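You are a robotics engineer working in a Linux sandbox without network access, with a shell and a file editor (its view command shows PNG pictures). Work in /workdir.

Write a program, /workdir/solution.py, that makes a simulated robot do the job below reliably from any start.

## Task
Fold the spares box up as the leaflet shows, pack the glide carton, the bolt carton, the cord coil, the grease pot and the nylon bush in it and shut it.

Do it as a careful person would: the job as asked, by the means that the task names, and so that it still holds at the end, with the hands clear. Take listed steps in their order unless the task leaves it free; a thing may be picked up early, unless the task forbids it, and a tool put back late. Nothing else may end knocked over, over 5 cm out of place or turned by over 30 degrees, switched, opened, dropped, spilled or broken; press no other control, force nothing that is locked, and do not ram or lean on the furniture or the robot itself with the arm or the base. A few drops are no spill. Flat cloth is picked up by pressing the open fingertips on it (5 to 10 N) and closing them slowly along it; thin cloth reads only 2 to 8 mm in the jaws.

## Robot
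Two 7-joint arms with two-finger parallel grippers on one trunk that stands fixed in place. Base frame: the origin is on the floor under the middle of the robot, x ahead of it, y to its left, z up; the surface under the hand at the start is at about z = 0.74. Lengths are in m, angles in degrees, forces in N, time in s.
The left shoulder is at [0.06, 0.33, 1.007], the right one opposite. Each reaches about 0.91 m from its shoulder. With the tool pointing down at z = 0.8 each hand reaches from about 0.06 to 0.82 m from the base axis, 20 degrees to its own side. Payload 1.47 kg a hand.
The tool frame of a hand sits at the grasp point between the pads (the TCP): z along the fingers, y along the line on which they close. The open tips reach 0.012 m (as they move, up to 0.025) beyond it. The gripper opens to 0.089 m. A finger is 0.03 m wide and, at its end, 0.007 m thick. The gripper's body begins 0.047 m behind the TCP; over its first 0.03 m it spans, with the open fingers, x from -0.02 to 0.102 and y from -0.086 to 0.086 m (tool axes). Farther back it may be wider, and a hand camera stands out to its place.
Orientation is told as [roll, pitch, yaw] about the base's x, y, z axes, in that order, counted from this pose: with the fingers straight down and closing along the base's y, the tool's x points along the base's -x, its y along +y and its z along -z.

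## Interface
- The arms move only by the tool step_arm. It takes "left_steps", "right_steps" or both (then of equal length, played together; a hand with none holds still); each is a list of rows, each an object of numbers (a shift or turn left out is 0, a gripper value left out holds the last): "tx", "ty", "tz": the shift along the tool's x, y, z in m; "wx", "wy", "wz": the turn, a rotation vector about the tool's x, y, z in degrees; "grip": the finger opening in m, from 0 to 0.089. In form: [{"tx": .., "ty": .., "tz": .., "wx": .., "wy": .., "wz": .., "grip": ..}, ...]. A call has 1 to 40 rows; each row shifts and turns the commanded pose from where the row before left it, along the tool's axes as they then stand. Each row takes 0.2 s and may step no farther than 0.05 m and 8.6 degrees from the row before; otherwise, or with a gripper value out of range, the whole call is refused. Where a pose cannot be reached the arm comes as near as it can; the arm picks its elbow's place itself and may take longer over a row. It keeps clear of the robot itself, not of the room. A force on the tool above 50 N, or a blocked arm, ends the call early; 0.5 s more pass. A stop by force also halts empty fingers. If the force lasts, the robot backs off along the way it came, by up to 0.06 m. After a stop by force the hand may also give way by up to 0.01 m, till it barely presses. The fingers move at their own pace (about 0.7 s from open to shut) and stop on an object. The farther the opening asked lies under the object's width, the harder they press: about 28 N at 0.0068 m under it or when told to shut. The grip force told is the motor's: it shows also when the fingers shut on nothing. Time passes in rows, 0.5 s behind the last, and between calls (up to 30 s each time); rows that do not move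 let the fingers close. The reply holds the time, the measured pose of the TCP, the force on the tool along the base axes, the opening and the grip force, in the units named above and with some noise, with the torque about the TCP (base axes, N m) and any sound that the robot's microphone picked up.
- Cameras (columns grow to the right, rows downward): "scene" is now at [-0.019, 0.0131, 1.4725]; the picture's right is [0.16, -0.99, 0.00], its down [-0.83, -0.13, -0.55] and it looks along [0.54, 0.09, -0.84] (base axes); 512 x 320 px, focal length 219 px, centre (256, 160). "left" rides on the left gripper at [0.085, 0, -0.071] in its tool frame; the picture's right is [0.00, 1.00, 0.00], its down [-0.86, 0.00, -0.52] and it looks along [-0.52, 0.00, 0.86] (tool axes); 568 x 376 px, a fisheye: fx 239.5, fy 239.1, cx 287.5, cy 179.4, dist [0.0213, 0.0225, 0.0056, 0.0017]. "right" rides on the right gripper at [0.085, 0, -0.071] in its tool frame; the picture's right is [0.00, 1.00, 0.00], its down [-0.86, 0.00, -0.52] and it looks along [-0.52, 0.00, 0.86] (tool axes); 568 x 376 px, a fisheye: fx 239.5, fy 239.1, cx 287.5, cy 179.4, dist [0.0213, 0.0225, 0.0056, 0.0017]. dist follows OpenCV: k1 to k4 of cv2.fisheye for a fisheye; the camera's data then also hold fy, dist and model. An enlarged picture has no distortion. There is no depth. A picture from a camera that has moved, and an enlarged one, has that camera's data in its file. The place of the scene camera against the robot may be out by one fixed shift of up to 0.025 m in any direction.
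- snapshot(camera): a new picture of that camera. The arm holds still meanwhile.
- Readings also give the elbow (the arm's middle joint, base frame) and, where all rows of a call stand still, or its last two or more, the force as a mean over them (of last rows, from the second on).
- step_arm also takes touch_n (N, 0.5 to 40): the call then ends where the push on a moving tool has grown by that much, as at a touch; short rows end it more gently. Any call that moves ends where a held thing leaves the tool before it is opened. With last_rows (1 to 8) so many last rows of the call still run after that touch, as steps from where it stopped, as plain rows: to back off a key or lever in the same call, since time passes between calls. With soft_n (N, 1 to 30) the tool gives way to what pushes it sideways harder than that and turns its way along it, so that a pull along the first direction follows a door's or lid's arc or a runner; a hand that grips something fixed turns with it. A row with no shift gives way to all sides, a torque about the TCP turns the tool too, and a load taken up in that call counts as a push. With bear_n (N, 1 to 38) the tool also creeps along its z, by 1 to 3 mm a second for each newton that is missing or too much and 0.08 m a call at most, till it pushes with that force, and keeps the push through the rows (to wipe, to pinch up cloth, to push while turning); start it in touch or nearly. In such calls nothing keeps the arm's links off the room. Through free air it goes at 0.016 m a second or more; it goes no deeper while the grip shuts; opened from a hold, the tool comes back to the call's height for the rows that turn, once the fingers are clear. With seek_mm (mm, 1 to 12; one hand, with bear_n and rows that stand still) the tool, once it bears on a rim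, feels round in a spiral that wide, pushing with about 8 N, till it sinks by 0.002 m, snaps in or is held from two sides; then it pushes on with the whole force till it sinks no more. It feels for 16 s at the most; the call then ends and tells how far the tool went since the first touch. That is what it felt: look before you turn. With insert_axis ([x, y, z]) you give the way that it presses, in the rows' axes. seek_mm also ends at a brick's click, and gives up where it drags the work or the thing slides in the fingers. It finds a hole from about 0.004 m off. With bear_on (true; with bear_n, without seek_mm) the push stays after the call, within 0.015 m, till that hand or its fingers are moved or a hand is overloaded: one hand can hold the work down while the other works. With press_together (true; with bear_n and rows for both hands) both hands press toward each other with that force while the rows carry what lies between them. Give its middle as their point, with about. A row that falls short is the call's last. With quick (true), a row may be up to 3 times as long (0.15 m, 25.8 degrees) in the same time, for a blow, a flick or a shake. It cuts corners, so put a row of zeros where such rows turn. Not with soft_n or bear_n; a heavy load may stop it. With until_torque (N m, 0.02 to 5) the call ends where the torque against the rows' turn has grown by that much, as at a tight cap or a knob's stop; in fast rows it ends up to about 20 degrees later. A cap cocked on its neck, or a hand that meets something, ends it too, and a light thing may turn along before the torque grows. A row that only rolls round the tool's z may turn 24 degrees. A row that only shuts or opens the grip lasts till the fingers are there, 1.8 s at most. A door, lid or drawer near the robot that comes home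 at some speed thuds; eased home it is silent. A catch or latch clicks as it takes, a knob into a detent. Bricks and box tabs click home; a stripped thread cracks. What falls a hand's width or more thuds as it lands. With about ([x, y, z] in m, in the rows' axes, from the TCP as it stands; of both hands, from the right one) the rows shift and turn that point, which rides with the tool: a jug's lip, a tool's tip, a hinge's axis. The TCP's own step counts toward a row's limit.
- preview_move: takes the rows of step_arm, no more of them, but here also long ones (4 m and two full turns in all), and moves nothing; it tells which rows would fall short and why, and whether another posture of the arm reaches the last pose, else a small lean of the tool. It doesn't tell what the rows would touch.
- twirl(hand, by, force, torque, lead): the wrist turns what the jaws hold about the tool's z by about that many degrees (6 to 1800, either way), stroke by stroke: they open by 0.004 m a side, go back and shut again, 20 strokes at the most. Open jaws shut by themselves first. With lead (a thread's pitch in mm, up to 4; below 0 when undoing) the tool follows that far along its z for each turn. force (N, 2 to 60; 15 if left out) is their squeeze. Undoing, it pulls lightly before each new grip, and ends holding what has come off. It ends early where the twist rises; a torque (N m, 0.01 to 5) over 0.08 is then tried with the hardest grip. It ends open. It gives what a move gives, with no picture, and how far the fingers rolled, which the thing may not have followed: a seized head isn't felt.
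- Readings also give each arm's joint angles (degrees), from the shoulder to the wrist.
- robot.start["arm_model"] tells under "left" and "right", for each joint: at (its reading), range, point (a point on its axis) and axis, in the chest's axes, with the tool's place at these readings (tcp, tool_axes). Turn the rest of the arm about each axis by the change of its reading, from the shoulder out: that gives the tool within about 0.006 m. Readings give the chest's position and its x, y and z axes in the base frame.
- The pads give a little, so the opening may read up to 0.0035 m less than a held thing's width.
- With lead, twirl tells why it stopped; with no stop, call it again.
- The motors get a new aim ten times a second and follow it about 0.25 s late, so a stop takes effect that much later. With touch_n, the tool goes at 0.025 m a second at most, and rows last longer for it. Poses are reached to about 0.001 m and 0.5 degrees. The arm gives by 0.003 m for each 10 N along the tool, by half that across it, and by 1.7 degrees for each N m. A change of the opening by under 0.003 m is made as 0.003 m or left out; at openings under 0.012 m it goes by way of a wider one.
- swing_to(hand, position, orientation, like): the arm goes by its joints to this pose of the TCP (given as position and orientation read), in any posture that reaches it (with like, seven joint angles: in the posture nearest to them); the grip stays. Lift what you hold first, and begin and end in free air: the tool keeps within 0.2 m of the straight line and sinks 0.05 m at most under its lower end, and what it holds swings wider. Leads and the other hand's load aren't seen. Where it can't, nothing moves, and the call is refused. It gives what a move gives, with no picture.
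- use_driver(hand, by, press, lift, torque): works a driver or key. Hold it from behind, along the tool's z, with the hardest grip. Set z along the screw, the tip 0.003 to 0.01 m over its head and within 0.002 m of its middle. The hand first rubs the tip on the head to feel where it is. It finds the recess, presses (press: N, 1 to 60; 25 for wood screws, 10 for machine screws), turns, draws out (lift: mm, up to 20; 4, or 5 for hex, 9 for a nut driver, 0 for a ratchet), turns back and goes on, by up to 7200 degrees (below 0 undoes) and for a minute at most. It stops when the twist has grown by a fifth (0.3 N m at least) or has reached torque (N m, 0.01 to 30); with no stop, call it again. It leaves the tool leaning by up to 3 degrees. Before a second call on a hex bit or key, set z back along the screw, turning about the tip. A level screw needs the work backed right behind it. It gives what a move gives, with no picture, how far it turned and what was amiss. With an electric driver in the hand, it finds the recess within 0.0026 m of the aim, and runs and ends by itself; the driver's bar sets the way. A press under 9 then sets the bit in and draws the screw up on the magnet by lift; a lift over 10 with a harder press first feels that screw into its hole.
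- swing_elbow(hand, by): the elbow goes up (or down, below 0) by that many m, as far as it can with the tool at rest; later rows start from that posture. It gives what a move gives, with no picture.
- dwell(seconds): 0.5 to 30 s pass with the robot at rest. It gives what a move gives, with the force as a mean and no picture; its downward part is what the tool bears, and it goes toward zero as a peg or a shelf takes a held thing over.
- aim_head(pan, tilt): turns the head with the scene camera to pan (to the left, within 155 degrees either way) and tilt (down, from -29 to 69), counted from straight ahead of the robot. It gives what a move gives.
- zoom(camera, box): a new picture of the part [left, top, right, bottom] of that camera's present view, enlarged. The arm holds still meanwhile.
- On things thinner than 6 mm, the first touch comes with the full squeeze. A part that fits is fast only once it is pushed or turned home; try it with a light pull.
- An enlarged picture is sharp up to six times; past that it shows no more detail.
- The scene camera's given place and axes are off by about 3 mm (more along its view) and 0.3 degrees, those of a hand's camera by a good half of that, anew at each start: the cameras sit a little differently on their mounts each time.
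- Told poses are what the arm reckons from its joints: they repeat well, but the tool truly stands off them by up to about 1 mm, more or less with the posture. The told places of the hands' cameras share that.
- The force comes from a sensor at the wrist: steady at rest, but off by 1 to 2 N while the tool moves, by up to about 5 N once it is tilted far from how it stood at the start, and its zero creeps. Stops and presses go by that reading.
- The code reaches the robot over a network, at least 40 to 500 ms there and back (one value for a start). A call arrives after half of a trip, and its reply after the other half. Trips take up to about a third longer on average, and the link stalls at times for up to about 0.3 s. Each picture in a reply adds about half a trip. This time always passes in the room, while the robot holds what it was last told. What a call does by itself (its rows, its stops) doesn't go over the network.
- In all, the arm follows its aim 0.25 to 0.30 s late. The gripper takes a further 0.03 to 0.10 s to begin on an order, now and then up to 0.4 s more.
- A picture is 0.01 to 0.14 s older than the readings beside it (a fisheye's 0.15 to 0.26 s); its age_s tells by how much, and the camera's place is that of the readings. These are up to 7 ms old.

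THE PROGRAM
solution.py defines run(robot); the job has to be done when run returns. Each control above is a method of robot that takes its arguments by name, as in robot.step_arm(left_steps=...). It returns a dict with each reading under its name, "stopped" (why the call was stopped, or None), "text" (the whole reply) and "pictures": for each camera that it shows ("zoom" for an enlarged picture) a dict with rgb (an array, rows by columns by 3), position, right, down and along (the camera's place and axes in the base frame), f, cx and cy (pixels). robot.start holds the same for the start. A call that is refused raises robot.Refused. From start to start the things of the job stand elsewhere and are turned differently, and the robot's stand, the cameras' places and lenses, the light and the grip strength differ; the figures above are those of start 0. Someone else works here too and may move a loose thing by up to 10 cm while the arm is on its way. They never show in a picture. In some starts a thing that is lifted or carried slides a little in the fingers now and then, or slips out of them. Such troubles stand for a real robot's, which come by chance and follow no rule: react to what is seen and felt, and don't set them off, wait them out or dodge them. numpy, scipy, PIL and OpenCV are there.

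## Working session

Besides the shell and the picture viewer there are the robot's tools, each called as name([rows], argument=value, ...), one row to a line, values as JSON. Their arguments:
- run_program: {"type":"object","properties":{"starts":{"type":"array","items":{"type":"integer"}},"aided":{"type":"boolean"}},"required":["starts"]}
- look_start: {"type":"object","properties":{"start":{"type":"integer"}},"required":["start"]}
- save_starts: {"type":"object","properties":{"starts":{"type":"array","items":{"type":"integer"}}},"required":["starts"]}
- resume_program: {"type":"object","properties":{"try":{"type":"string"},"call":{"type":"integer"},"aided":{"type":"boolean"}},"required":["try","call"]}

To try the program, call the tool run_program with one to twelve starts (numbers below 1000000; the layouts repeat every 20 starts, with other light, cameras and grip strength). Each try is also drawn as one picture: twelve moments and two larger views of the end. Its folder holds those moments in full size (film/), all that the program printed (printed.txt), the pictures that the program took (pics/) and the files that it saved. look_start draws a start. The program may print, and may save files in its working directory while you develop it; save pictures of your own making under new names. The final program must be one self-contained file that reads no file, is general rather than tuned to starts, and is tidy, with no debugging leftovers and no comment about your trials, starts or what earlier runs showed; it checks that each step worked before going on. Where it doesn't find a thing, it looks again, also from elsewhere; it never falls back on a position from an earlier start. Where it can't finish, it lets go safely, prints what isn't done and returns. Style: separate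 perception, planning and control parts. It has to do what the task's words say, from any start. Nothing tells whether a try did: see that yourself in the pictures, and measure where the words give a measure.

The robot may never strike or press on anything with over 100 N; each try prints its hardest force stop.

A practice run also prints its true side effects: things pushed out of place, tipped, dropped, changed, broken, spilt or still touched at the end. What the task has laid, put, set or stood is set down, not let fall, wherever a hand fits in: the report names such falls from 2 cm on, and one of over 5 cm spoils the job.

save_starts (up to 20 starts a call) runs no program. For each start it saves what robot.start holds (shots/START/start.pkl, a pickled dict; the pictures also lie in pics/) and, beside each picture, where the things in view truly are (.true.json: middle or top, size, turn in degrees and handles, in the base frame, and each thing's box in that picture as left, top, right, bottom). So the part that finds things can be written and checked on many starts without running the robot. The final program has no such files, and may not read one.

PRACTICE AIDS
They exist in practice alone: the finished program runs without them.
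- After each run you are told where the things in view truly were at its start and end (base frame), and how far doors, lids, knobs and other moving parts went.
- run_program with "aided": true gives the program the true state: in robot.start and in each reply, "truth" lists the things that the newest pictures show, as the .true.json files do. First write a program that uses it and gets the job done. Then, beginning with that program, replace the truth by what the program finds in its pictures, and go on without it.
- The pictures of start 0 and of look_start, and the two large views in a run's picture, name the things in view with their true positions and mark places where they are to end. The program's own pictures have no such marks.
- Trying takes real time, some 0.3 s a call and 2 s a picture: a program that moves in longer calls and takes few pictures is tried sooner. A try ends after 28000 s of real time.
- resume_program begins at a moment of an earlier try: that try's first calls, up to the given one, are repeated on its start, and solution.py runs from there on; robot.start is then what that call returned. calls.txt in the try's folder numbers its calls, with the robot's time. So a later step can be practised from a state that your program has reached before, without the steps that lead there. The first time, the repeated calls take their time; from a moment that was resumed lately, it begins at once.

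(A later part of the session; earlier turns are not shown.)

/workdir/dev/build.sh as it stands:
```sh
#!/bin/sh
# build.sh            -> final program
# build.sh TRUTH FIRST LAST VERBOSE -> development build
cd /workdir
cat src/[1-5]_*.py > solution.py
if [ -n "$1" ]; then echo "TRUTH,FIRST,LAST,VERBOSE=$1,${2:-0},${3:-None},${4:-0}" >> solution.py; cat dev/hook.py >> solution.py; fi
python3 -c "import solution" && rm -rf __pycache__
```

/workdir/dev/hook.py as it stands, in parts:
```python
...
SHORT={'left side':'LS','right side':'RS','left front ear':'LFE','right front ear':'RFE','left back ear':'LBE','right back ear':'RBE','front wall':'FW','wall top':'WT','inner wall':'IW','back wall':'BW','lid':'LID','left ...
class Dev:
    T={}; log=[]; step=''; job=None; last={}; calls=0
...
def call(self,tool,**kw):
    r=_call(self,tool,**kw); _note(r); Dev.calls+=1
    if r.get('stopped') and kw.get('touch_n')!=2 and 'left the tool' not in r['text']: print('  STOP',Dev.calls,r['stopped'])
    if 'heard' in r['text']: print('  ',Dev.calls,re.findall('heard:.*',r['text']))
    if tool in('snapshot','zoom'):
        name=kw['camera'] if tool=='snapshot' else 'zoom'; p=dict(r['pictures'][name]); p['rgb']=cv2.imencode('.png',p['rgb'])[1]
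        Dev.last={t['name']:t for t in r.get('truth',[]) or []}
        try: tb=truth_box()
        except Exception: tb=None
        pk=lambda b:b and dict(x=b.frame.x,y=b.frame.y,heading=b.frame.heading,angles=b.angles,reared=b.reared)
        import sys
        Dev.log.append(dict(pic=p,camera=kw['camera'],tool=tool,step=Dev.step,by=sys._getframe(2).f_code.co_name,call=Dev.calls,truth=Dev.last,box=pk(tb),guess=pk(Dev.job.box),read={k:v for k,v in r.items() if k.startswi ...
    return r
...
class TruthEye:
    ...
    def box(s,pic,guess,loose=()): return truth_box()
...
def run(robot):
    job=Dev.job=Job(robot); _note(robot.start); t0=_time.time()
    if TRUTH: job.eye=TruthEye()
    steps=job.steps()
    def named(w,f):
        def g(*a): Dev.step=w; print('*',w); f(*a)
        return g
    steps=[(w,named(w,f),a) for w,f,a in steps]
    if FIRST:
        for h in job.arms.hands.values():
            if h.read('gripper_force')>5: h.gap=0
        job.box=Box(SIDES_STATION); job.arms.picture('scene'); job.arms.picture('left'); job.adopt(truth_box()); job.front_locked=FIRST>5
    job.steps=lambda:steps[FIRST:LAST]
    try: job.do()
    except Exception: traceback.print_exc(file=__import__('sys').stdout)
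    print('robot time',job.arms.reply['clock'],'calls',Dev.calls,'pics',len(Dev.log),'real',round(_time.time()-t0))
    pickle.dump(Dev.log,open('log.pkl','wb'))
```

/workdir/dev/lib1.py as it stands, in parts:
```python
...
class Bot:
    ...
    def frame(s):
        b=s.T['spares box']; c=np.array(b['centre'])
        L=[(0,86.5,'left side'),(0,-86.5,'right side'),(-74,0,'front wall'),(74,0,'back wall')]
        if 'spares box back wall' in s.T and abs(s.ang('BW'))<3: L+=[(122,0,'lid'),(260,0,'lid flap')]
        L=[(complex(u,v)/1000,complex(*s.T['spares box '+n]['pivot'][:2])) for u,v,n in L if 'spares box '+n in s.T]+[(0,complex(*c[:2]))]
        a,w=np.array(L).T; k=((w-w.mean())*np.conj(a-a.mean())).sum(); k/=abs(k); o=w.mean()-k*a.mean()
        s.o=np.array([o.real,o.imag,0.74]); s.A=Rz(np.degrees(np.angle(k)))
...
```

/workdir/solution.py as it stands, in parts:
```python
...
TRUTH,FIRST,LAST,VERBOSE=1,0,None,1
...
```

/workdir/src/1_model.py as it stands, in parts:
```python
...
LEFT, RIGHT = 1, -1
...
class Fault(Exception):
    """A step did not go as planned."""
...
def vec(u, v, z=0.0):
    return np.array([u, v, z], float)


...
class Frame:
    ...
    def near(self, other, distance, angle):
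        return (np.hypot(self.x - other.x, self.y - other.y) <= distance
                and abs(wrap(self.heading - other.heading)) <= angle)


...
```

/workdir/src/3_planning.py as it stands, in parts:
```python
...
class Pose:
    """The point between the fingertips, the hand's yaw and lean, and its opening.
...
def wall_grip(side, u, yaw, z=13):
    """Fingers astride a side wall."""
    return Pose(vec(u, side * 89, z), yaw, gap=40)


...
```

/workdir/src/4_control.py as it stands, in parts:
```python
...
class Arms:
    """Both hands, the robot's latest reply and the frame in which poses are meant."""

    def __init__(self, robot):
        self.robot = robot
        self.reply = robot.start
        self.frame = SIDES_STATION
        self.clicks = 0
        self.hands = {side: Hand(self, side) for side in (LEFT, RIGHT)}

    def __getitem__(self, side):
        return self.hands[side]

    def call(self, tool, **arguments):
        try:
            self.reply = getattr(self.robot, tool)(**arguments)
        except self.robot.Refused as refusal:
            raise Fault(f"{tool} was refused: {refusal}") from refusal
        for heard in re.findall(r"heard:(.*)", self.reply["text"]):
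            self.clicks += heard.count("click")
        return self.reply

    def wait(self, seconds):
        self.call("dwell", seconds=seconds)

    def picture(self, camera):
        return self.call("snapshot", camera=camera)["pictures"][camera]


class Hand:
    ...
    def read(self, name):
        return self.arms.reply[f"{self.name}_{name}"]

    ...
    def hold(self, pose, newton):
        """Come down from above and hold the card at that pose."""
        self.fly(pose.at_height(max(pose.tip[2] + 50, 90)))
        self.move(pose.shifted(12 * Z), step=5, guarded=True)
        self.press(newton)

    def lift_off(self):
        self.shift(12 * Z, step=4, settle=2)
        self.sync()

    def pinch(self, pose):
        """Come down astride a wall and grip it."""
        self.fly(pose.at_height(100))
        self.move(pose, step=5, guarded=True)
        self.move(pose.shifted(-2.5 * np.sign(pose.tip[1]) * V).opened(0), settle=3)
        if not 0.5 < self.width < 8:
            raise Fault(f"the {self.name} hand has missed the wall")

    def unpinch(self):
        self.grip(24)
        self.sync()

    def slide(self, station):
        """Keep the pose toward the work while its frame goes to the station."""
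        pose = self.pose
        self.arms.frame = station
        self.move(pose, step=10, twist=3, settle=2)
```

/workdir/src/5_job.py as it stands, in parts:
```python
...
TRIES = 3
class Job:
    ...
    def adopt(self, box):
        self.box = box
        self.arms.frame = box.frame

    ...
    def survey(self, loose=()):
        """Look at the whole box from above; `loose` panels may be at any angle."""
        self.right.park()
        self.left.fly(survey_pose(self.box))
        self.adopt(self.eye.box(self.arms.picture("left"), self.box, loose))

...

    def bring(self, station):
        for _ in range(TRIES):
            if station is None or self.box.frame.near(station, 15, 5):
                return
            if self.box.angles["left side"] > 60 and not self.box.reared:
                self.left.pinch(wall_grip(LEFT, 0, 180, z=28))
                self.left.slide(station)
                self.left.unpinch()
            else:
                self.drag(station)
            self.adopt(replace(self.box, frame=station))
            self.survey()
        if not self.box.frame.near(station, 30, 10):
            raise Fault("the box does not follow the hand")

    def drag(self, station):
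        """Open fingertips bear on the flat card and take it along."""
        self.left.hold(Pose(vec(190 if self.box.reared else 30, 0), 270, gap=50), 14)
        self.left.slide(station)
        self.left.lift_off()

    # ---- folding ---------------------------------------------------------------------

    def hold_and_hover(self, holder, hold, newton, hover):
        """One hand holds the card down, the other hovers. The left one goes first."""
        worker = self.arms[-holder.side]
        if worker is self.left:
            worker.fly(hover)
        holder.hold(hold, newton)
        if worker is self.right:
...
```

run_program(starts=[18,4], aided=true)

```text
start 18: the program crashed; ended at 27 s after 12 calls; force stops 0; side effects: none; picture: runs/042_start18/film.png
truly, at the start (base frame, m): spares box middle [0.559, 0.185, 0.741], turned -64.0 degrees; glide carton middle [0.474, -0.049, 0.759], turned -82.0 degrees; spares box inside top [0.56, 0.185, 0.743], turned -64.0 degrees; bolt carton middle [0.486, -0.141, 0.759], turned -82.0 degrees; cord coil middle [0.564, -0.082, 0.758], turned -82.0 degrees; grease pot middle [0.389, -0.06, 0.759], turned -82.0 degrees; nylon bush middle [0.401, -0.149, 0.759], turned -82.0 degrees; spares box left front ear middle [0.42, 0.239, 0.741], turned to -0.0 degrees (shut 90.0, open 0.0); spares box wall top middle [0.446, 0.129, 0.741], turned to -0.0 degrees (shut 90.0, open 0.0); spares box front wall middle [0.471, 0.141, 0.741], turned to -0.0 degrees (shut 90.0, open 0.0); spares box inner wall middle [0.422, 0.117, 0.741], turned to 0.0 degrees (shut 90.0, open 0.0); spares box left side middle [0.51, 0.284, 0.741], turned to 0.0 degrees (shut 90.0, open 0.0); spares box right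 front ear middle [0.518, 0.041, 0.741], turned to -0.0 degrees (shut 90.0, open 0.0); spares board middle [0.48, -0.094, 0.744], turned -82.0 degrees; spares box right side middle [0.608, 0.085, 0.741], turned to 0.0 degrees (shut 90.0, open 0.0); spares box left back ear middle [0.597, 0.327, 0.741], turned to 0.0 degrees (shut 90.0, open 0.0)
truly, at the end (base frame, m): spares box middle [0.559, 0.185, 0.741], turned -64.0 degrees; glide carton middle [0.474, -0.049, 0.759], turned -82.0 degrees; spares box inside top [0.56, 0.185, 0.743], turned -64.0 degrees; bolt carton middle [0.486, -0.141, 0.759], turned -82.0 degrees; cord coil middle [0.564, -0.082, 0.758], turned -82.0 degrees; grease pot middle [0.389, -0.06, 0.759], turned -82.0 degrees; nylon bush middle [0.401, -0.149, 0.759], turned -82.0 degrees; spares box back wall middle [0.647, 0.228, 0.741], turned to -0.0 degrees (shut 90.0, open 0.0); spares box right side middle [0.608, 0.085, 0.741], turned to 0.0 degrees (shut 90.0, open 0.0); spares box left back ear middle [0.597, 0.327, 0.741], turned to 0.0 degrees (shut 90.0, open 0.0); spares box right back ear middle [0.695, 0.129, 0.741], turned to 0.0 degrees (shut 90.0, open 0.0); spares box right front ear middle [0.518, 0.041, 0.741], turned to -0.0 degrees (shut 90.0, open 0.0); spares box left side middle [0.51, 0.284, 0.741], turned to 0.0 degrees (shut 90.0, open 0.0); spares box lid middle [0.73, 0.269, 0.741], turned to 0.0 degrees (shut 90.0, open 0.0); spares board middle [0.48, -0.094, 0.744], turned -82.0 degrees; spares box front wall middle [0.471, 0.141, 0.741], turned to -0.0 degrees (shut 90.0, open 0.0)
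truly, parts that move: spares box left front ear turns from 90 (shut) to 0 (open) degrees: -0 at the start, -0 to -0 on the way, -0 at the end; spares box wall top turns from 90 (shut) to 0 (open) degrees: -0 at the start, -0 to -0 on the way, -0 at the end; spares box front wall turns from 90 (shut) to 0 (open) degrees: -0 at the start, -0 to -0 on the way, -0 at the end; spares box inner wall turns from 90 (shut) to 0 (open) degrees: 0 at the start, 0 to 0 on the way, 0 at the end; spares box left side turns from 90 (shut) to 0 (open) degrees: 0 at the start, 0 to 0 on the way, 0 at the end; spares box right front ear turns from 90 (shut) to 0 (open) degrees: -0 at the start, -0 to -0 on the way, -0 at the end; spares box right side turns from 90 (shut) to 0 (open) degrees: 0 at the start, 0 to 0 on the way, 0 at the end; spares box left back ear turns from 90 (shut) to 0 (open) degrees: 0 at the start, 0 to 0 on the way, 0 at the end
* find the blank
Traceback (most recent call last):
  File "solution.py", line 1179, in run
    try: job.do()
         ~~~~~~^^
  File "solution.py", line 808, in do
    step(*arguments)
    ~~~~^^^^^^^^^^^^
  File "solution.py", line 1171, in g
    def g(*a): Dev.step=w; print('*',w); f(*a)
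                                         ~^^^^
  File "solution.py", line 831, in find_blank
    self.survey()
    ~~~~~~~~~~~^^
  File "solution.py", line 1158, in g
    r=f(self,*a,**k); after(self,r,*a); return r
                      ~~~~~^^^^^^^^^^^
  File "solution.py", line 1161, in <lambda>
    _trace(Job,'survey',lambda s,r,*a:print(f"  [{Dev.calls} {s.arms.reply['clock']:.0f}s] {fmt(s.box)}"+('' if TRUTH or not Dev.last else '\n     truth '+fmt(truth_box()))))
                                                              ~~~~~~~~~~~~^^^^^^^^^
KeyError: 'clock'
Traceback (most recent call last):
  File "solution.py", line 1181, in run
    print('robot time',job.arms.reply['clock'],'calls',Dev.calls,'pics',len(Dev.log),'real',round(_time.time()-t0))
                       ~~~~~~~~~~~~~~^^^^^^^^^
KeyError: 'clock'

start 4: the program crashed; ended at 23 s after 12 calls; force stops 0; side effects: none; picture: runs/042_start4/film.png
truly, at the start (base frame, m): spares box middle [0.482, 0.2, 0.741], turned -108.0 degrees; glide carton middle [0.485, -0.057, 0.759], turned -86.0 degrees; spares box inside top [0.483, 0.199, 0.743], turned -108.0 degrees; bolt carton middle [0.492, -0.15, 0.759], turned -86.0 degrees; cord coil middle [0.573, -0.096, 0.758], turned -86.0 degrees; grease pot middle [0.401, -0.063, 0.759], turned -86.0 degrees; nylon bush middle [0.407, -0.153, 0.759], turned -86.0 degrees; spares board middle [0.489, -0.102, 0.744], turned -86.0 degrees; spares box front wall middle [0.388, 0.23, 0.741], turned to -0.0 degrees (shut 90.0, open 0.0); spares box wall top middle [0.362, 0.238, 0.741], turned to -0.0 degrees (shut 90.0, open 0.0); spares box right side middle [0.448, 0.095, 0.741], turned to 0.0 degrees (shut 90.0, open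 0.0); spares box right front ear middle [0.353, 0.125, 0.741], turned to -0.0 degrees (shut 90.0, open 0.0); spares box inner wall middle [0.336, 0.246, 0.741], turned to 0.0 degrees (shut 90.0, open 0.0); spares box back wall middle [0.575, 0.17, 0.741], turned to -0.0 degrees (shut 90.0, open 0.0); spares box left side middle [0.515, 0.305, 0.741], turned to 0.0 degrees (shut 90.0, open 0.0); spares box left front ear middle [0.42, 0.336, 0.741], turned to -0.0 degrees (shut 90.0, open 0.0)
truly, at the end (base frame, m): spares box middle [0.482, 0.2, 0.741], turned -108.0 degrees; glide carton middle [0.485, -0.057, 0.759], turned -86.0 degrees; spares box inside top [0.483, 0.199, 0.743], turned -108.0 degrees; bolt carton middle [0.492, -0.15, 0.759], turned -86.0 degrees; cord coil middle [0.573, -0.096, 0.758], turned -86.0 degrees; grease pot middle [0.401, -0.063, 0.759], turned -86.0 degrees; nylon bush middle [0.407, -0.153, 0.759], turned -86.0 degrees; spares board middle [0.489, -0.102, 0.744], turned -86.0 degrees; spares box back wall middle [0.575, 0.17, 0.741], turned to -0.0 degrees (shut 90.0, open 0.0); spares box right side middle [0.448, 0.095, 0.741], turned to 0.0 degrees (shut 90.0, open 0.0); spares box left back ear middle [0.608, 0.276, 0.741], turned to 0.0 degrees (shut 90.0, open 0.0); spares box right front ear middle [0.353, 0.125, 0.741], turned to -0.0 degrees (shut 90.0, open 0.0); spares box right back ear middle [0.541, 0.065, 0.741], turned to 0.0 degrees (shut 90.0, open 0.0); spares box left side middle [0.515, 0.305, 0.741], turned to 0.0 degrees (shut 90.0, open 0.0); spares box lid middle [0.664, 0.142, 0.741], turned to 0.0 degrees (shut 90.0, open 0.0); spares box front wall middle [0.388, 0.23, 0.741], turned to -0.0 degrees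 (shut 90.0, open 0.0)
truly, parts that move: spares box front wall turns from 90 (shut) to 0 (open) degrees: -0 at the start, -0 to -0 on the way, -0 at the end; spares box wall top turns from 90 (shut) to 0 (open) degrees: -0 at the start, -0 to -0 on the way, -0 at the end; spares box right side turns from 90 (shut) to 0 (open) degrees: 0 at the start, 0 to 0 on the way, 0 at the end; spares box right front ear turns from 90 (shut) to 0 (open) degrees: -0 at the start, -0 to -0 on the way, -0 at the end; spares box inner wall turns from 90 (shut) to 0 (open) degrees: 0 at the start, 0 to 0 on the way, 0 at the end; spares box back wall turns from 90 (shut) to 0 (open) degrees: -0 at the start, -0 to -0 on the way, -0 at the end; spares box left side turns from 90 (shut) to 0 (open) degrees: 0 at the start, 0 to 0 on the way, 0 at the end; spares box left front ear turns from 90 (shut) to 0 (open) degrees: -0 at the start, -0 to -0 on the way, -0 at the end
* find the blank
Traceback (most recent call last):
  File "solution.py", line 1179, in run
    try: job.do()
         ~~~~~~^^
  File "solution.py", line 808, in do
    step(*arguments)
    ~~~~^^^^^^^^^^^^
  File "solution.py", line 1171, in g
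    def g(*a): Dev.step=w; print('*',w); f(*a)
                                         ~^^^^
  File "solution.py", line 831, in find_blank
    self.survey()
    ~~~~~~~~~~~^^
  File "solution.py", line 1158, in g
    r=f(self,*a,**k); after(self,r,*a); return r
                      ~~~~~^^^^^^^^^^^
  File "solution.py", line 1161, in <lambda>
    _trace(Job,'survey',lambda s,r,*a:print(f"  [{Dev.calls} {s.arms.reply['clock']:.0f}s] {fmt(s.box)}"+('' if TRUTH or not Dev.last else '\n     truth '+fmt(truth_box()))))
                                                              ~~~~~~~~~~~~^^^^^^^^^
KeyError: 'clock'
Traceback (most recent call last):
  File "solution.py", line 1181, in run
    print('robot time',job.arms.reply['clock'],'calls',Dev.calls,'pics',len(Dev.log),'real',round(_time.time()-t0))
                       ~~~~~~~~~~~~~~^^^^^^^^^
KeyError: 'clock'
```

```bash
cd /workdir; python3 - <<'E'
import re
p='src/4_control.py'; s=open(p).read()
s=s.replace("""            self.reply = getattr(self.robot, tool)(**arguments)
""","""            reply = getattr(self.robot, tool)(**arguments)
""").replace("""        for heard in re.findall(r"heard:(.*)", self.reply["text"]):
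            self.clicks += heard.count("click")
        return self.reply
""","""        self.readings.update(reply)
        for heard in re.findall(r"heard:(.*)", reply["text"]):
            self.clicks += heard.count("click")
        return reply
""").replace("self.reply = robot.start","self.readings = dict(robot.start)").replace("self.arms.reply[","self.arms.readings[").replace("the robot's latest reply","the robot's latest readings")
open(p,'w').write(s)
p='dev/hook.py'; s=open(p).read()
s=s.replace("arms.reply[","arms.readings[").replace("for k,v in r.items() if k.startswith(('left_'","for k,v in self.readings.items() if k.startswith(('left_'")
s=s.replace("class Dev:","""import builtins
_LOG=[]
def print(*a,**k):
    t=' '.join(map(str,a)); _LOG.append(t)
    if not t.startswith((' ','*')): builtins.print(f'[{Dev.step}]',t[:200])
class Dev:""")
s=s.replace("except Exception: traceback.print_exc(file=__import__('sys').stdout)","except Exception: print(traceback.format_exc()[-190:]); print(' ',traceback.format_exc())")
s=s.replace("    pickle.dump(Dev.log","    open('log.txt','w').write('\\n'.join(_LOG)+'\\n')\n    pickle.dump(Dev.log")
open(p,'w').write(s)
E
wc -l src/*; sh dev/build.sh 1 0 None 2
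```

```text
  184 src/1_model.py
    4 src/2_perception.py
  358 src/3_planning.py
  224 src/4_control.py
  335 src/5_job.py
 1105 total
```

run_program(starts=[18,4], aided=true)

```text
start 18: the program ran to its end; ended at 272 s after 133 calls; force stops 0; side effects: none; picture: runs/043_start18/film.png
truly, at the start (base frame, m): spares box middle [0.559, 0.185, 0.741], turned -64.0 degrees; glide carton middle [0.474, -0.049, 0.759], turned -82.0 degrees; spares box inside top [0.56, 0.185, 0.743], turned -64.0 degrees; bolt carton middle [0.486, -0.141, 0.759], turned -82.0 degrees; cord coil middle [0.564, -0.082, 0.758], turned -82.0 degrees; grease pot middle [0.389, -0.06, 0.759], turned -82.0 degrees; nylon bush middle [0.401, -0.149, 0.759], turned -82.0 degrees; spares box left front ear middle [0.42, 0.239, 0.741], turned to -0.0 degrees (shut 90.0, open 0.0); spares box wall top middle [0.446, 0.129, 0.741], turned to -0.0 degrees (shut 90.0, open 0.0); spares box front wall middle [0.471, 0.141, 0.741], turned to -0.0 degrees (shut 90.0, open 0.0); spares box inner wall middle [0.422, 0.117, 0.741], turned to 0.0 degrees (shut 90.0, open 0.0); spares box left side middle [0.51, 0.284, 0.741], turned to 0.0 degrees (shut 90.0, open 0.0); spares box right front ear middle [0.518, 0.041, 0.741], turned to -0.0 degrees (shut 90.0, open 0.0); spares board middle [0.48, -0.094, 0.744], turned -82.0 degrees; spares box right side middle [0.608, 0.085, 0.741], turned to 0.0 degrees (shut 90.0, open 0.0); spares box left back ear middle [0.597, 0.327, 0.741], turned to 0.0 degrees (shut 90.0, open 0.0)
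truly, at the end (base frame, m): spares box middle [0.464, 0.171, 0.741], turned -74.0 degrees; glide carton middle [0.474, -0.049, 0.759], turned -82.0 degrees; spares box inside top [0.465, 0.172, 0.743], turned -74.0 degrees; bolt carton middle [0.486, -0.141, 0.759], turned -82.0 degrees; cord coil middle [0.564, -0.082, 0.758], turned -82.0 degrees; grease pot middle [0.389, -0.06, 0.759], turned -82.0 degrees; nylon bush middle [0.401, -0.149, 0.759], turned -82.0 degrees; spares board middle [0.48, -0.094, 0.744], turned -82.0 degrees; spares box right side middle [0.495, 0.065, 0.742], turned to 0.3 degrees (shut 90.0, open 0.0); spares box left side middle [0.432, 0.277, 0.742], turned to 0.3 degrees (shut 90.0, open 0.0); spares box left back ear middle [0.526, 0.305, 0.742], turned to 0.2 degrees (shut 90.0, open 0.0); spares box right back ear middle [0.589, 0.093, 0.742], turned to 0.3 degrees (shut 90.0, open 0.0); spares box right front ear middle [0.399, 0.037, 0.742], turned to 0.0 degrees (shut 90.0, open 0.0); spares box left front ear middle [0.337, 0.249, 0.742], turned to 0.2 degrees (shut 90.0, open 0.0); spares box left lid wing middle [0.622, 0.322, 0.742], turned to 0.2 degrees (shut 90.0, open 0.0); spares box right lid wing middle [0.678, 0.13, 0.742], turned to 0.0 degrees (shut 90.0, open 0.0)
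truly, parts that move: spares box left front ear turns from 90 (shut) to 0 (open) degrees: -0 at the start, -0 to 0.2 on the way, 0.2 at the end; spares box wall top turns from 90 (shut) to 0 (open) degrees: -0 at the start, -0 to -0 on the way, -0 at the end; spares box front wall turns from 90 (shut) to 0 (open) degrees: -0 at the start, -0 to 0.1 on the way, 0 at the end; spares box inner wall turns from 90 (shut) to 0 (open) degrees: 0 at the start, 0 to 0 on the way, -0 at the end; spares box left side turns from 90 (shut) to 0 (open) degrees: 0 at the start, 0 to 0.3 on the way, 0.3 at the end; spares box right front ear turns from 90 (shut) to 0 (open) degrees: -0 at the start, -0 to -0 on the way, 0 at the end; spares box right side turns from 90 (shut) to 0 (open) degrees: 0 at the start, 0 to 0.3 on the way, 0.3 at the end; spares box left back ear turns from 90 (shut) to 0 (open) degrees: 0 at the start, 0 to 0.3 on the way, 0.2 at the end
[fold up the left side] Trying again: the box does not follow the hand.
[fold up the left side] Trying again: the box does not follow the hand.
[fold up the left side] Trying again: the box does not follow the hand.
[fold up the left side] Stopped: still not done after 3 tries.
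[fold up the left side] Not done: fold up the left side; fold up the right side; fold in the right ears; fold in the left ears; roll and lock the front wall; fold up the back wall; lay the lid on the table; fold the lid flap
[fold up the left side] robot time 272.2 calls 133 pics 17 real 409

start 4: the program ran to its end; ended at 220 s after 129 calls; force stops 0; side effects: none; picture: runs/043_start4/film.png
truly, at the start (base frame, m): spares box middle [0.482, 0.2, 0.741], turned -108.0 degrees; glide carton middle [0.485, -0.057, 0.759], turned -86.0 degrees; spares box inside top [0.483, 0.199, 0.743], turned -108.0 degrees; bolt carton middle [0.492, -0.15, 0.759], turned -86.0 degrees; cord coil middle [0.573, -0.096, 0.758], turned -86.0 degrees; grease pot middle [0.401, -0.063, 0.759], turned -86.0 degrees; nylon bush middle [0.407, -0.153, 0.759], turned -86.0 degrees; spares board middle [0.489, -0.102, 0.744], turned -86.0 degrees; spares box front wall middle [0.388, 0.23, 0.741], turned to -0.0 degrees (shut 90.0, open 0.0); spares box wall top middle [0.362, 0.238, 0.741], turned to -0.0 degrees (shut 90.0, open 0.0); spares box right side middle [0.448, 0.095, 0.741], turned to 0.0 degrees (shut 90.0, open 0.0); spares box right front ear middle [0.353, 0.125, 0.741], turned to -0.0 degrees (shut 90.0, open 0.0); spares box inner wall middle [0.336, 0.246, 0.741], turned to 0.0 degrees (shut 90.0, open 0.0); spares box back wall middle [0.575, 0.17, 0.741], turned to -0.0 degrees (shut 90.0, open 0.0); spares box left side middle [0.515, 0.305, 0.741], turned to 0.0 degrees (shut 90.0, open 0.0); spares box left front ear middle [0.42, 0.336, 0.741], turned to -0.0 degrees (shut 90.0, open 0.0)
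truly, at the end (base frame, m): spares box middle [0.46, 0.189, 0.741], turned -104.0 degrees; glide carton middle [0.485, -0.057, 0.759], turned -86.0 degrees; spares box inside top [0.462, 0.189, 0.743], turned -104.0 degrees; bolt carton middle [0.492, -0.15, 0.759], turned -86.0 degrees; cord coil middle [0.573, -0.096, 0.758], turned -86.0 degrees; grease pot middle [0.401, -0.063, 0.759], turned -86.0 degrees; nylon bush middle [0.407, -0.153, 0.759], turned -86.0 degrees; spares board middle [0.489, -0.102, 0.744], turned -86.0 degrees; spares box right side middle [0.433, 0.082, 0.742], turned to 0.2 degrees (shut 90.0, open 0.0); spares box left side middle [0.487, 0.296, 0.742], turned to 0.1 degrees (shut 90.0, open 0.0); spares box right back ear middle [0.528, 0.058, 0.742], turned to 0.1 degrees (shut 90.0, open 0.0); spares box right front ear middle [0.336, 0.106, 0.742], turned to -0.0 degrees (shut 90.0, open 0.0); spares box left front ear middle [0.39, 0.321, 0.742], turned to 0.0 degrees (shut 90.0, open 0.0); spares box left back ear middle [0.582, 0.272, 0.742], turned to 0.1 degrees (shut 90.0, open 0.0); yellow duster middle [0.628, 0.628, 0.765], its own corners [[0.732, 0.667, 0.745], [0.68, 0.583, 0.769], [0.573, 0.566, 0.779], [0.573, 0.695, 0.801]], 21% lying open; spares box right lid wing middle [0.624, 0.044, 0.742], turned to 0.0 degrees (shut 90.0, open 0.0)
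truly, parts that move: spares box front wall turns from 90 (shut) to 0 (open) degrees: -0 at the start, -0 to 0.1 on the way, 0 at the end; spares box wall top turns from 90 (shut) to 0 (open) degrees: -0 at the start, -0 to -0 on the way, -0 at the end; spares box right side turns from 90 (shut) to 0 (open) degrees: 0 at the start, 0 to 0.2 on the way, 0.2 at the end; spares box right front ear turns from 90 (shut) to 0 (open) degrees: -0 at the start, -0 to -0 on the way, -0 at the end; spares box inner wall turns from 90 (shut) to 0 (open) degrees: 0 at the start, 0 to 0 on the way, 0 at the end; spares box back wall turns from 90 (shut) to 0 (open) degrees: -0 at the start, -0 to 0.1 on the way, -0 at the end; spares box left side turns from 90 (shut) to 0 (open) degrees: 0 at the start, 0 to 0.1 on the way, 0.1 at the end; spares box left front ear turns from 90 (shut) to 0 (open) degrees: -0 at the start, -0 to -0 on the way, 0 at the end
[fold up the left side] Trying again: the box does not follow the hand.
[fold up the left side] Trying again: the box does not follow the hand.
[fold up the left side] Trying again: the box does not follow the hand.
[fold up the left side] Stopped: still not done after 3 tries.
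[fold up the left side] Not done: fold up the left side; fold up the right side; fold in the right ears; fold in the left ears; roll and lock the front wall; fold up the back wall; lay the lid on the table; fold the lid flap
[fold up the left side] robot time 219.5 calls 129 pics 17 real 313
```

```bash
cd /workdir; head -42 runs/043_start18/log.txt | cut -c1-150; grep -E '^\s+\[' runs/043_start18/log.txt runs/043_start4/log.txt | cut -c1-120
```

```text
* find the blank
    mv 1 R[   0.5 -250.   210.7] F[-0.1  0.   0. ] w40.5/0N
    mv 2 L[  0.3 249.8 210.5] F[ 0.1 -0.2 -0.3] w39.9/0N
    mv 4 L[ 39.9  -0.8 250.2] F[0.1 0.2 1. ] w80.1/0N
    mv 6 L[ 39.3   0.6 250.1] F[-0.2 -0.1 -0.7] w80.1/0N
    mv 8 L[ 40.5   0.2 250.1] F[-0.1  0.2 -0.1] w80.1/0N
    mv 10 R[  -0.8 -249.1  210.2] F[0.4 0.1 0.4] w40.5/0N
    mv 11 L[ 58.9   8.7 251.1] F[-0.1 -0.3  0.4] w80.1/0N
  [12 26s] (558.6,184.7,26.3) 
* fold up the left side
    mv 13 L[31.6  0.4 90.2] F[ 0.6 -0.3 -0.2] w50.0/0N
    mv 14 L[30.3  1.2 10.6] F[-0.3  0.4  0. ] w50.0/0N
    mv 16 L[30.7  0.6  3.1] F[-0.9  1.7  6.4] w50.3/1N
    mv 17 L[30.7  0.4  3. ] F[-2.2  2.8 10. ] w50.8/2N
    mv 18 L[31.6 -0.2  2.9] F[-1.2  1.2 11.1] w50.3/3N
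    mv 19 L[31.6 -0.3  2.8] F[-1.3  1.5 12. ] w50.3/3N
    mv 20 L[31.6 -0.2  2.7] F[-1.7  2.1 13.8] w50.3/3N
    mv 22 L[36.9  2.1  2.5] F[ 4.7  2.7 12.7] w50.8/4N
  slid L[36.9  2.1  2.5] F[ 4.7  2.7 12.7] w50.8/4N
    mv 24 L[29.5  1.9  6.1] F[-0.1  0.1 -0.2] w49.1/0N
    mv 25 R[   0.9 -250.7  211. ] F[ 0.  -0.4 -0.2] w40.5/0N
    mv 26 L[ 59.   10.3 250.1] F[-0.1  0.  -0.3] w80.4/0N
  [27 56s] (511.4,174.0,22.2) 
    mv 28 L[30.4 -1.  90.3] F[ 0.  -0.4  0.5] w50.3/0N
    mv 29 L[30.   1.2 10.6] F[-0.4  0.5 -0.6] w50.3/0N
    mv 31 L[30.9  0.6  3. ] F[-0.2  1.4  6.9] w50.8/1N
    mv 32 L[32.2 -0.3  2.8] F[-0.6  0.8  9.4] w50.3/2N
    mv 33 L[32.3 -0.2  2.6] F[-1.2  1.6 12.2] w50.8/3N
    mv 34 L[32.  -0.3  2.6] F[-0.4  1.  12. ] w50.8/3N
    mv 35 L[32.1 -0.2  2.5] F[-0.7  0.3 13.6] w51.2/4N
    mv 36 L[37.3  1.8  2.2] F[ 5.1  1.8 11.2] w51.2/4N
  slid L[37.3  1.8  2.2] F[ 5.1  1.8 11.2] w51.2/4N
    mv 38 L[30.3  1.3  6.3] F[0.4 0.  0.1] w49.6/0N
    mv 39 L[ 59.9  10.2 249.4] F[0.3 0.  0.3] w79.6/0N
  [40 82s] (487.1,170.6,19.0) 
    mv 41 L[30.3 -0.6 91. ] F[0.3 0.1 0.1] w49.6/0N
    mv 42 L[30.5 -0.4 11.7] F[-0.1  0.1  0. ] w49.6/0N
    mv 44 L[30.6 -0.5  3.1] F[-2.3  1.6  7.8] w50.3/2N
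    mv 45 L[30.8 -0.6  3. ] F[-2.3  2.6 11.6] w50.8/2N
    mv 46 L[30.8 -0.6  3. ] F[-2.4  2.5 11.6] w50.8/2N
    mv 47 L[30.7 -0.6  2.7] F[-2.   2.8 13.4] w50.8/3N
    mv 48 L[34.5 -0.4  2.7] F[4.  0.9 9. ] w50.8/3N
runs/043_start18/log.txt:  [12 26s] (558.6,184.7,26.3) 
runs/043_start18/log.txt:  [27 56s] (511.4,174.0,22.2) 
runs/043_start18/log.txt:  [40 82s] (487.1,170.6,19.0) 
runs/043_start18/log.txt:  [52 105s] (476.9,170.4,17.5) 
runs/043_start18/log.txt:  [56 114s] (476.9,170.4,17.5) 
runs/043_start18/log.txt:  [68 138s] (472.6,170.4,17.1) 
runs/043_start18/log.txt:  [79 160s] (469.0,170.0,16.6) 
runs/043_start18/log.txt:  [90 182s] (467.0,170.0,16.6) 
runs/043_start18/log.txt:  [94 191s] (467.0,170.0,16.6) 
runs/043_start18/log.txt:  [106 215s] (465.5,170.1,16.5) 
runs/043_start18/log.txt:  [117 238s] (464.2,170.9,16.4) 
runs/043_start18/log.txt:  [128 260s] (463.8,171.1,16.5) 
runs/043_start18/log.txt:  [132 268s] (463.8,171.1,16.5) 
runs/043_start4/log.txt:  [12 23s] (481.6,199.9,-17.7) 
runs/043_start4/log.txt:  [23 42s] (471.0,194.2,-16.2) 
runs/043_start4/log.txt:  [32 59s] (467.2,193.0,-15.6) 
runs/043_start4/log.txt:  [44 78s] (463.9,192.4,-15.3) 
runs/043_start4/log.txt:  [48 86s] (463.9,192.4,-15.3) 
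runs/043_start4/log.txt:  [61 107s] (462.7,191.8,-15.0) 
runs/043_start4/log.txt:  [72 125s] (461.7,191.2,-14.9) 
runs/043_start4/log.txt:  [84 144s] (461.3,190.3,-14.7) 
runs/043_start4/log.txt:  [88 152s] (461.3,190.3,-14.7) 
runs/043_start4/log.txt:  [101 172s] (461.0,190.0,-14.7) 
runs/043_start4/log.txt:  [113 191s] (460.5,189.4,-14.4) 
runs/043_start4/log.txt:  [124 209s] (459.9,189.0,-14.1) 
runs/043_start4/log.txt:  [128 216s] (459.9,189.0,-14.1) 
```

```bash
cd /workdir
python3 - <<'E'
p='src/5_job.py'; s=open(p).read()
a=s.index("    def bring(self, station):"); b=s.index("    # ---- folding")
s=s[:a]+'''    def bring(self, station):
        """A standing wall is a handle; a flat blank is only dragged into reach."""
        flat = self.box.angles["left side"] < 60
        tolerance = (120, 180) if flat else (15, 5)
        for _ in range(TRIES):
            if station is None or self.box.reared or self.box.frame.near(station, *tolerance):
                return
            if flat:
                self.left.hold(Pose(vec(30, 0), 270, gap=50), 14)
                self.left.slide(replace(station, heading=self.box.frame.heading))
                self.left.lift_off()
            else:
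                self.left.pinch(wall_grip(LEFT, 0, 180, z=24))
                self.left.slide(station)
                self.left.unpinch()
            self.adopt(replace(self.box, frame=self.arms.frame))
            self.survey()
        if not self.box.frame.near(station, *tolerance):
            raise Fault("the box does not follow the hand")

'''+s[b:]
open(p,'w').write(s)
E
sh dev/build.sh 1 0 None 2
```

```text
(no output)
```

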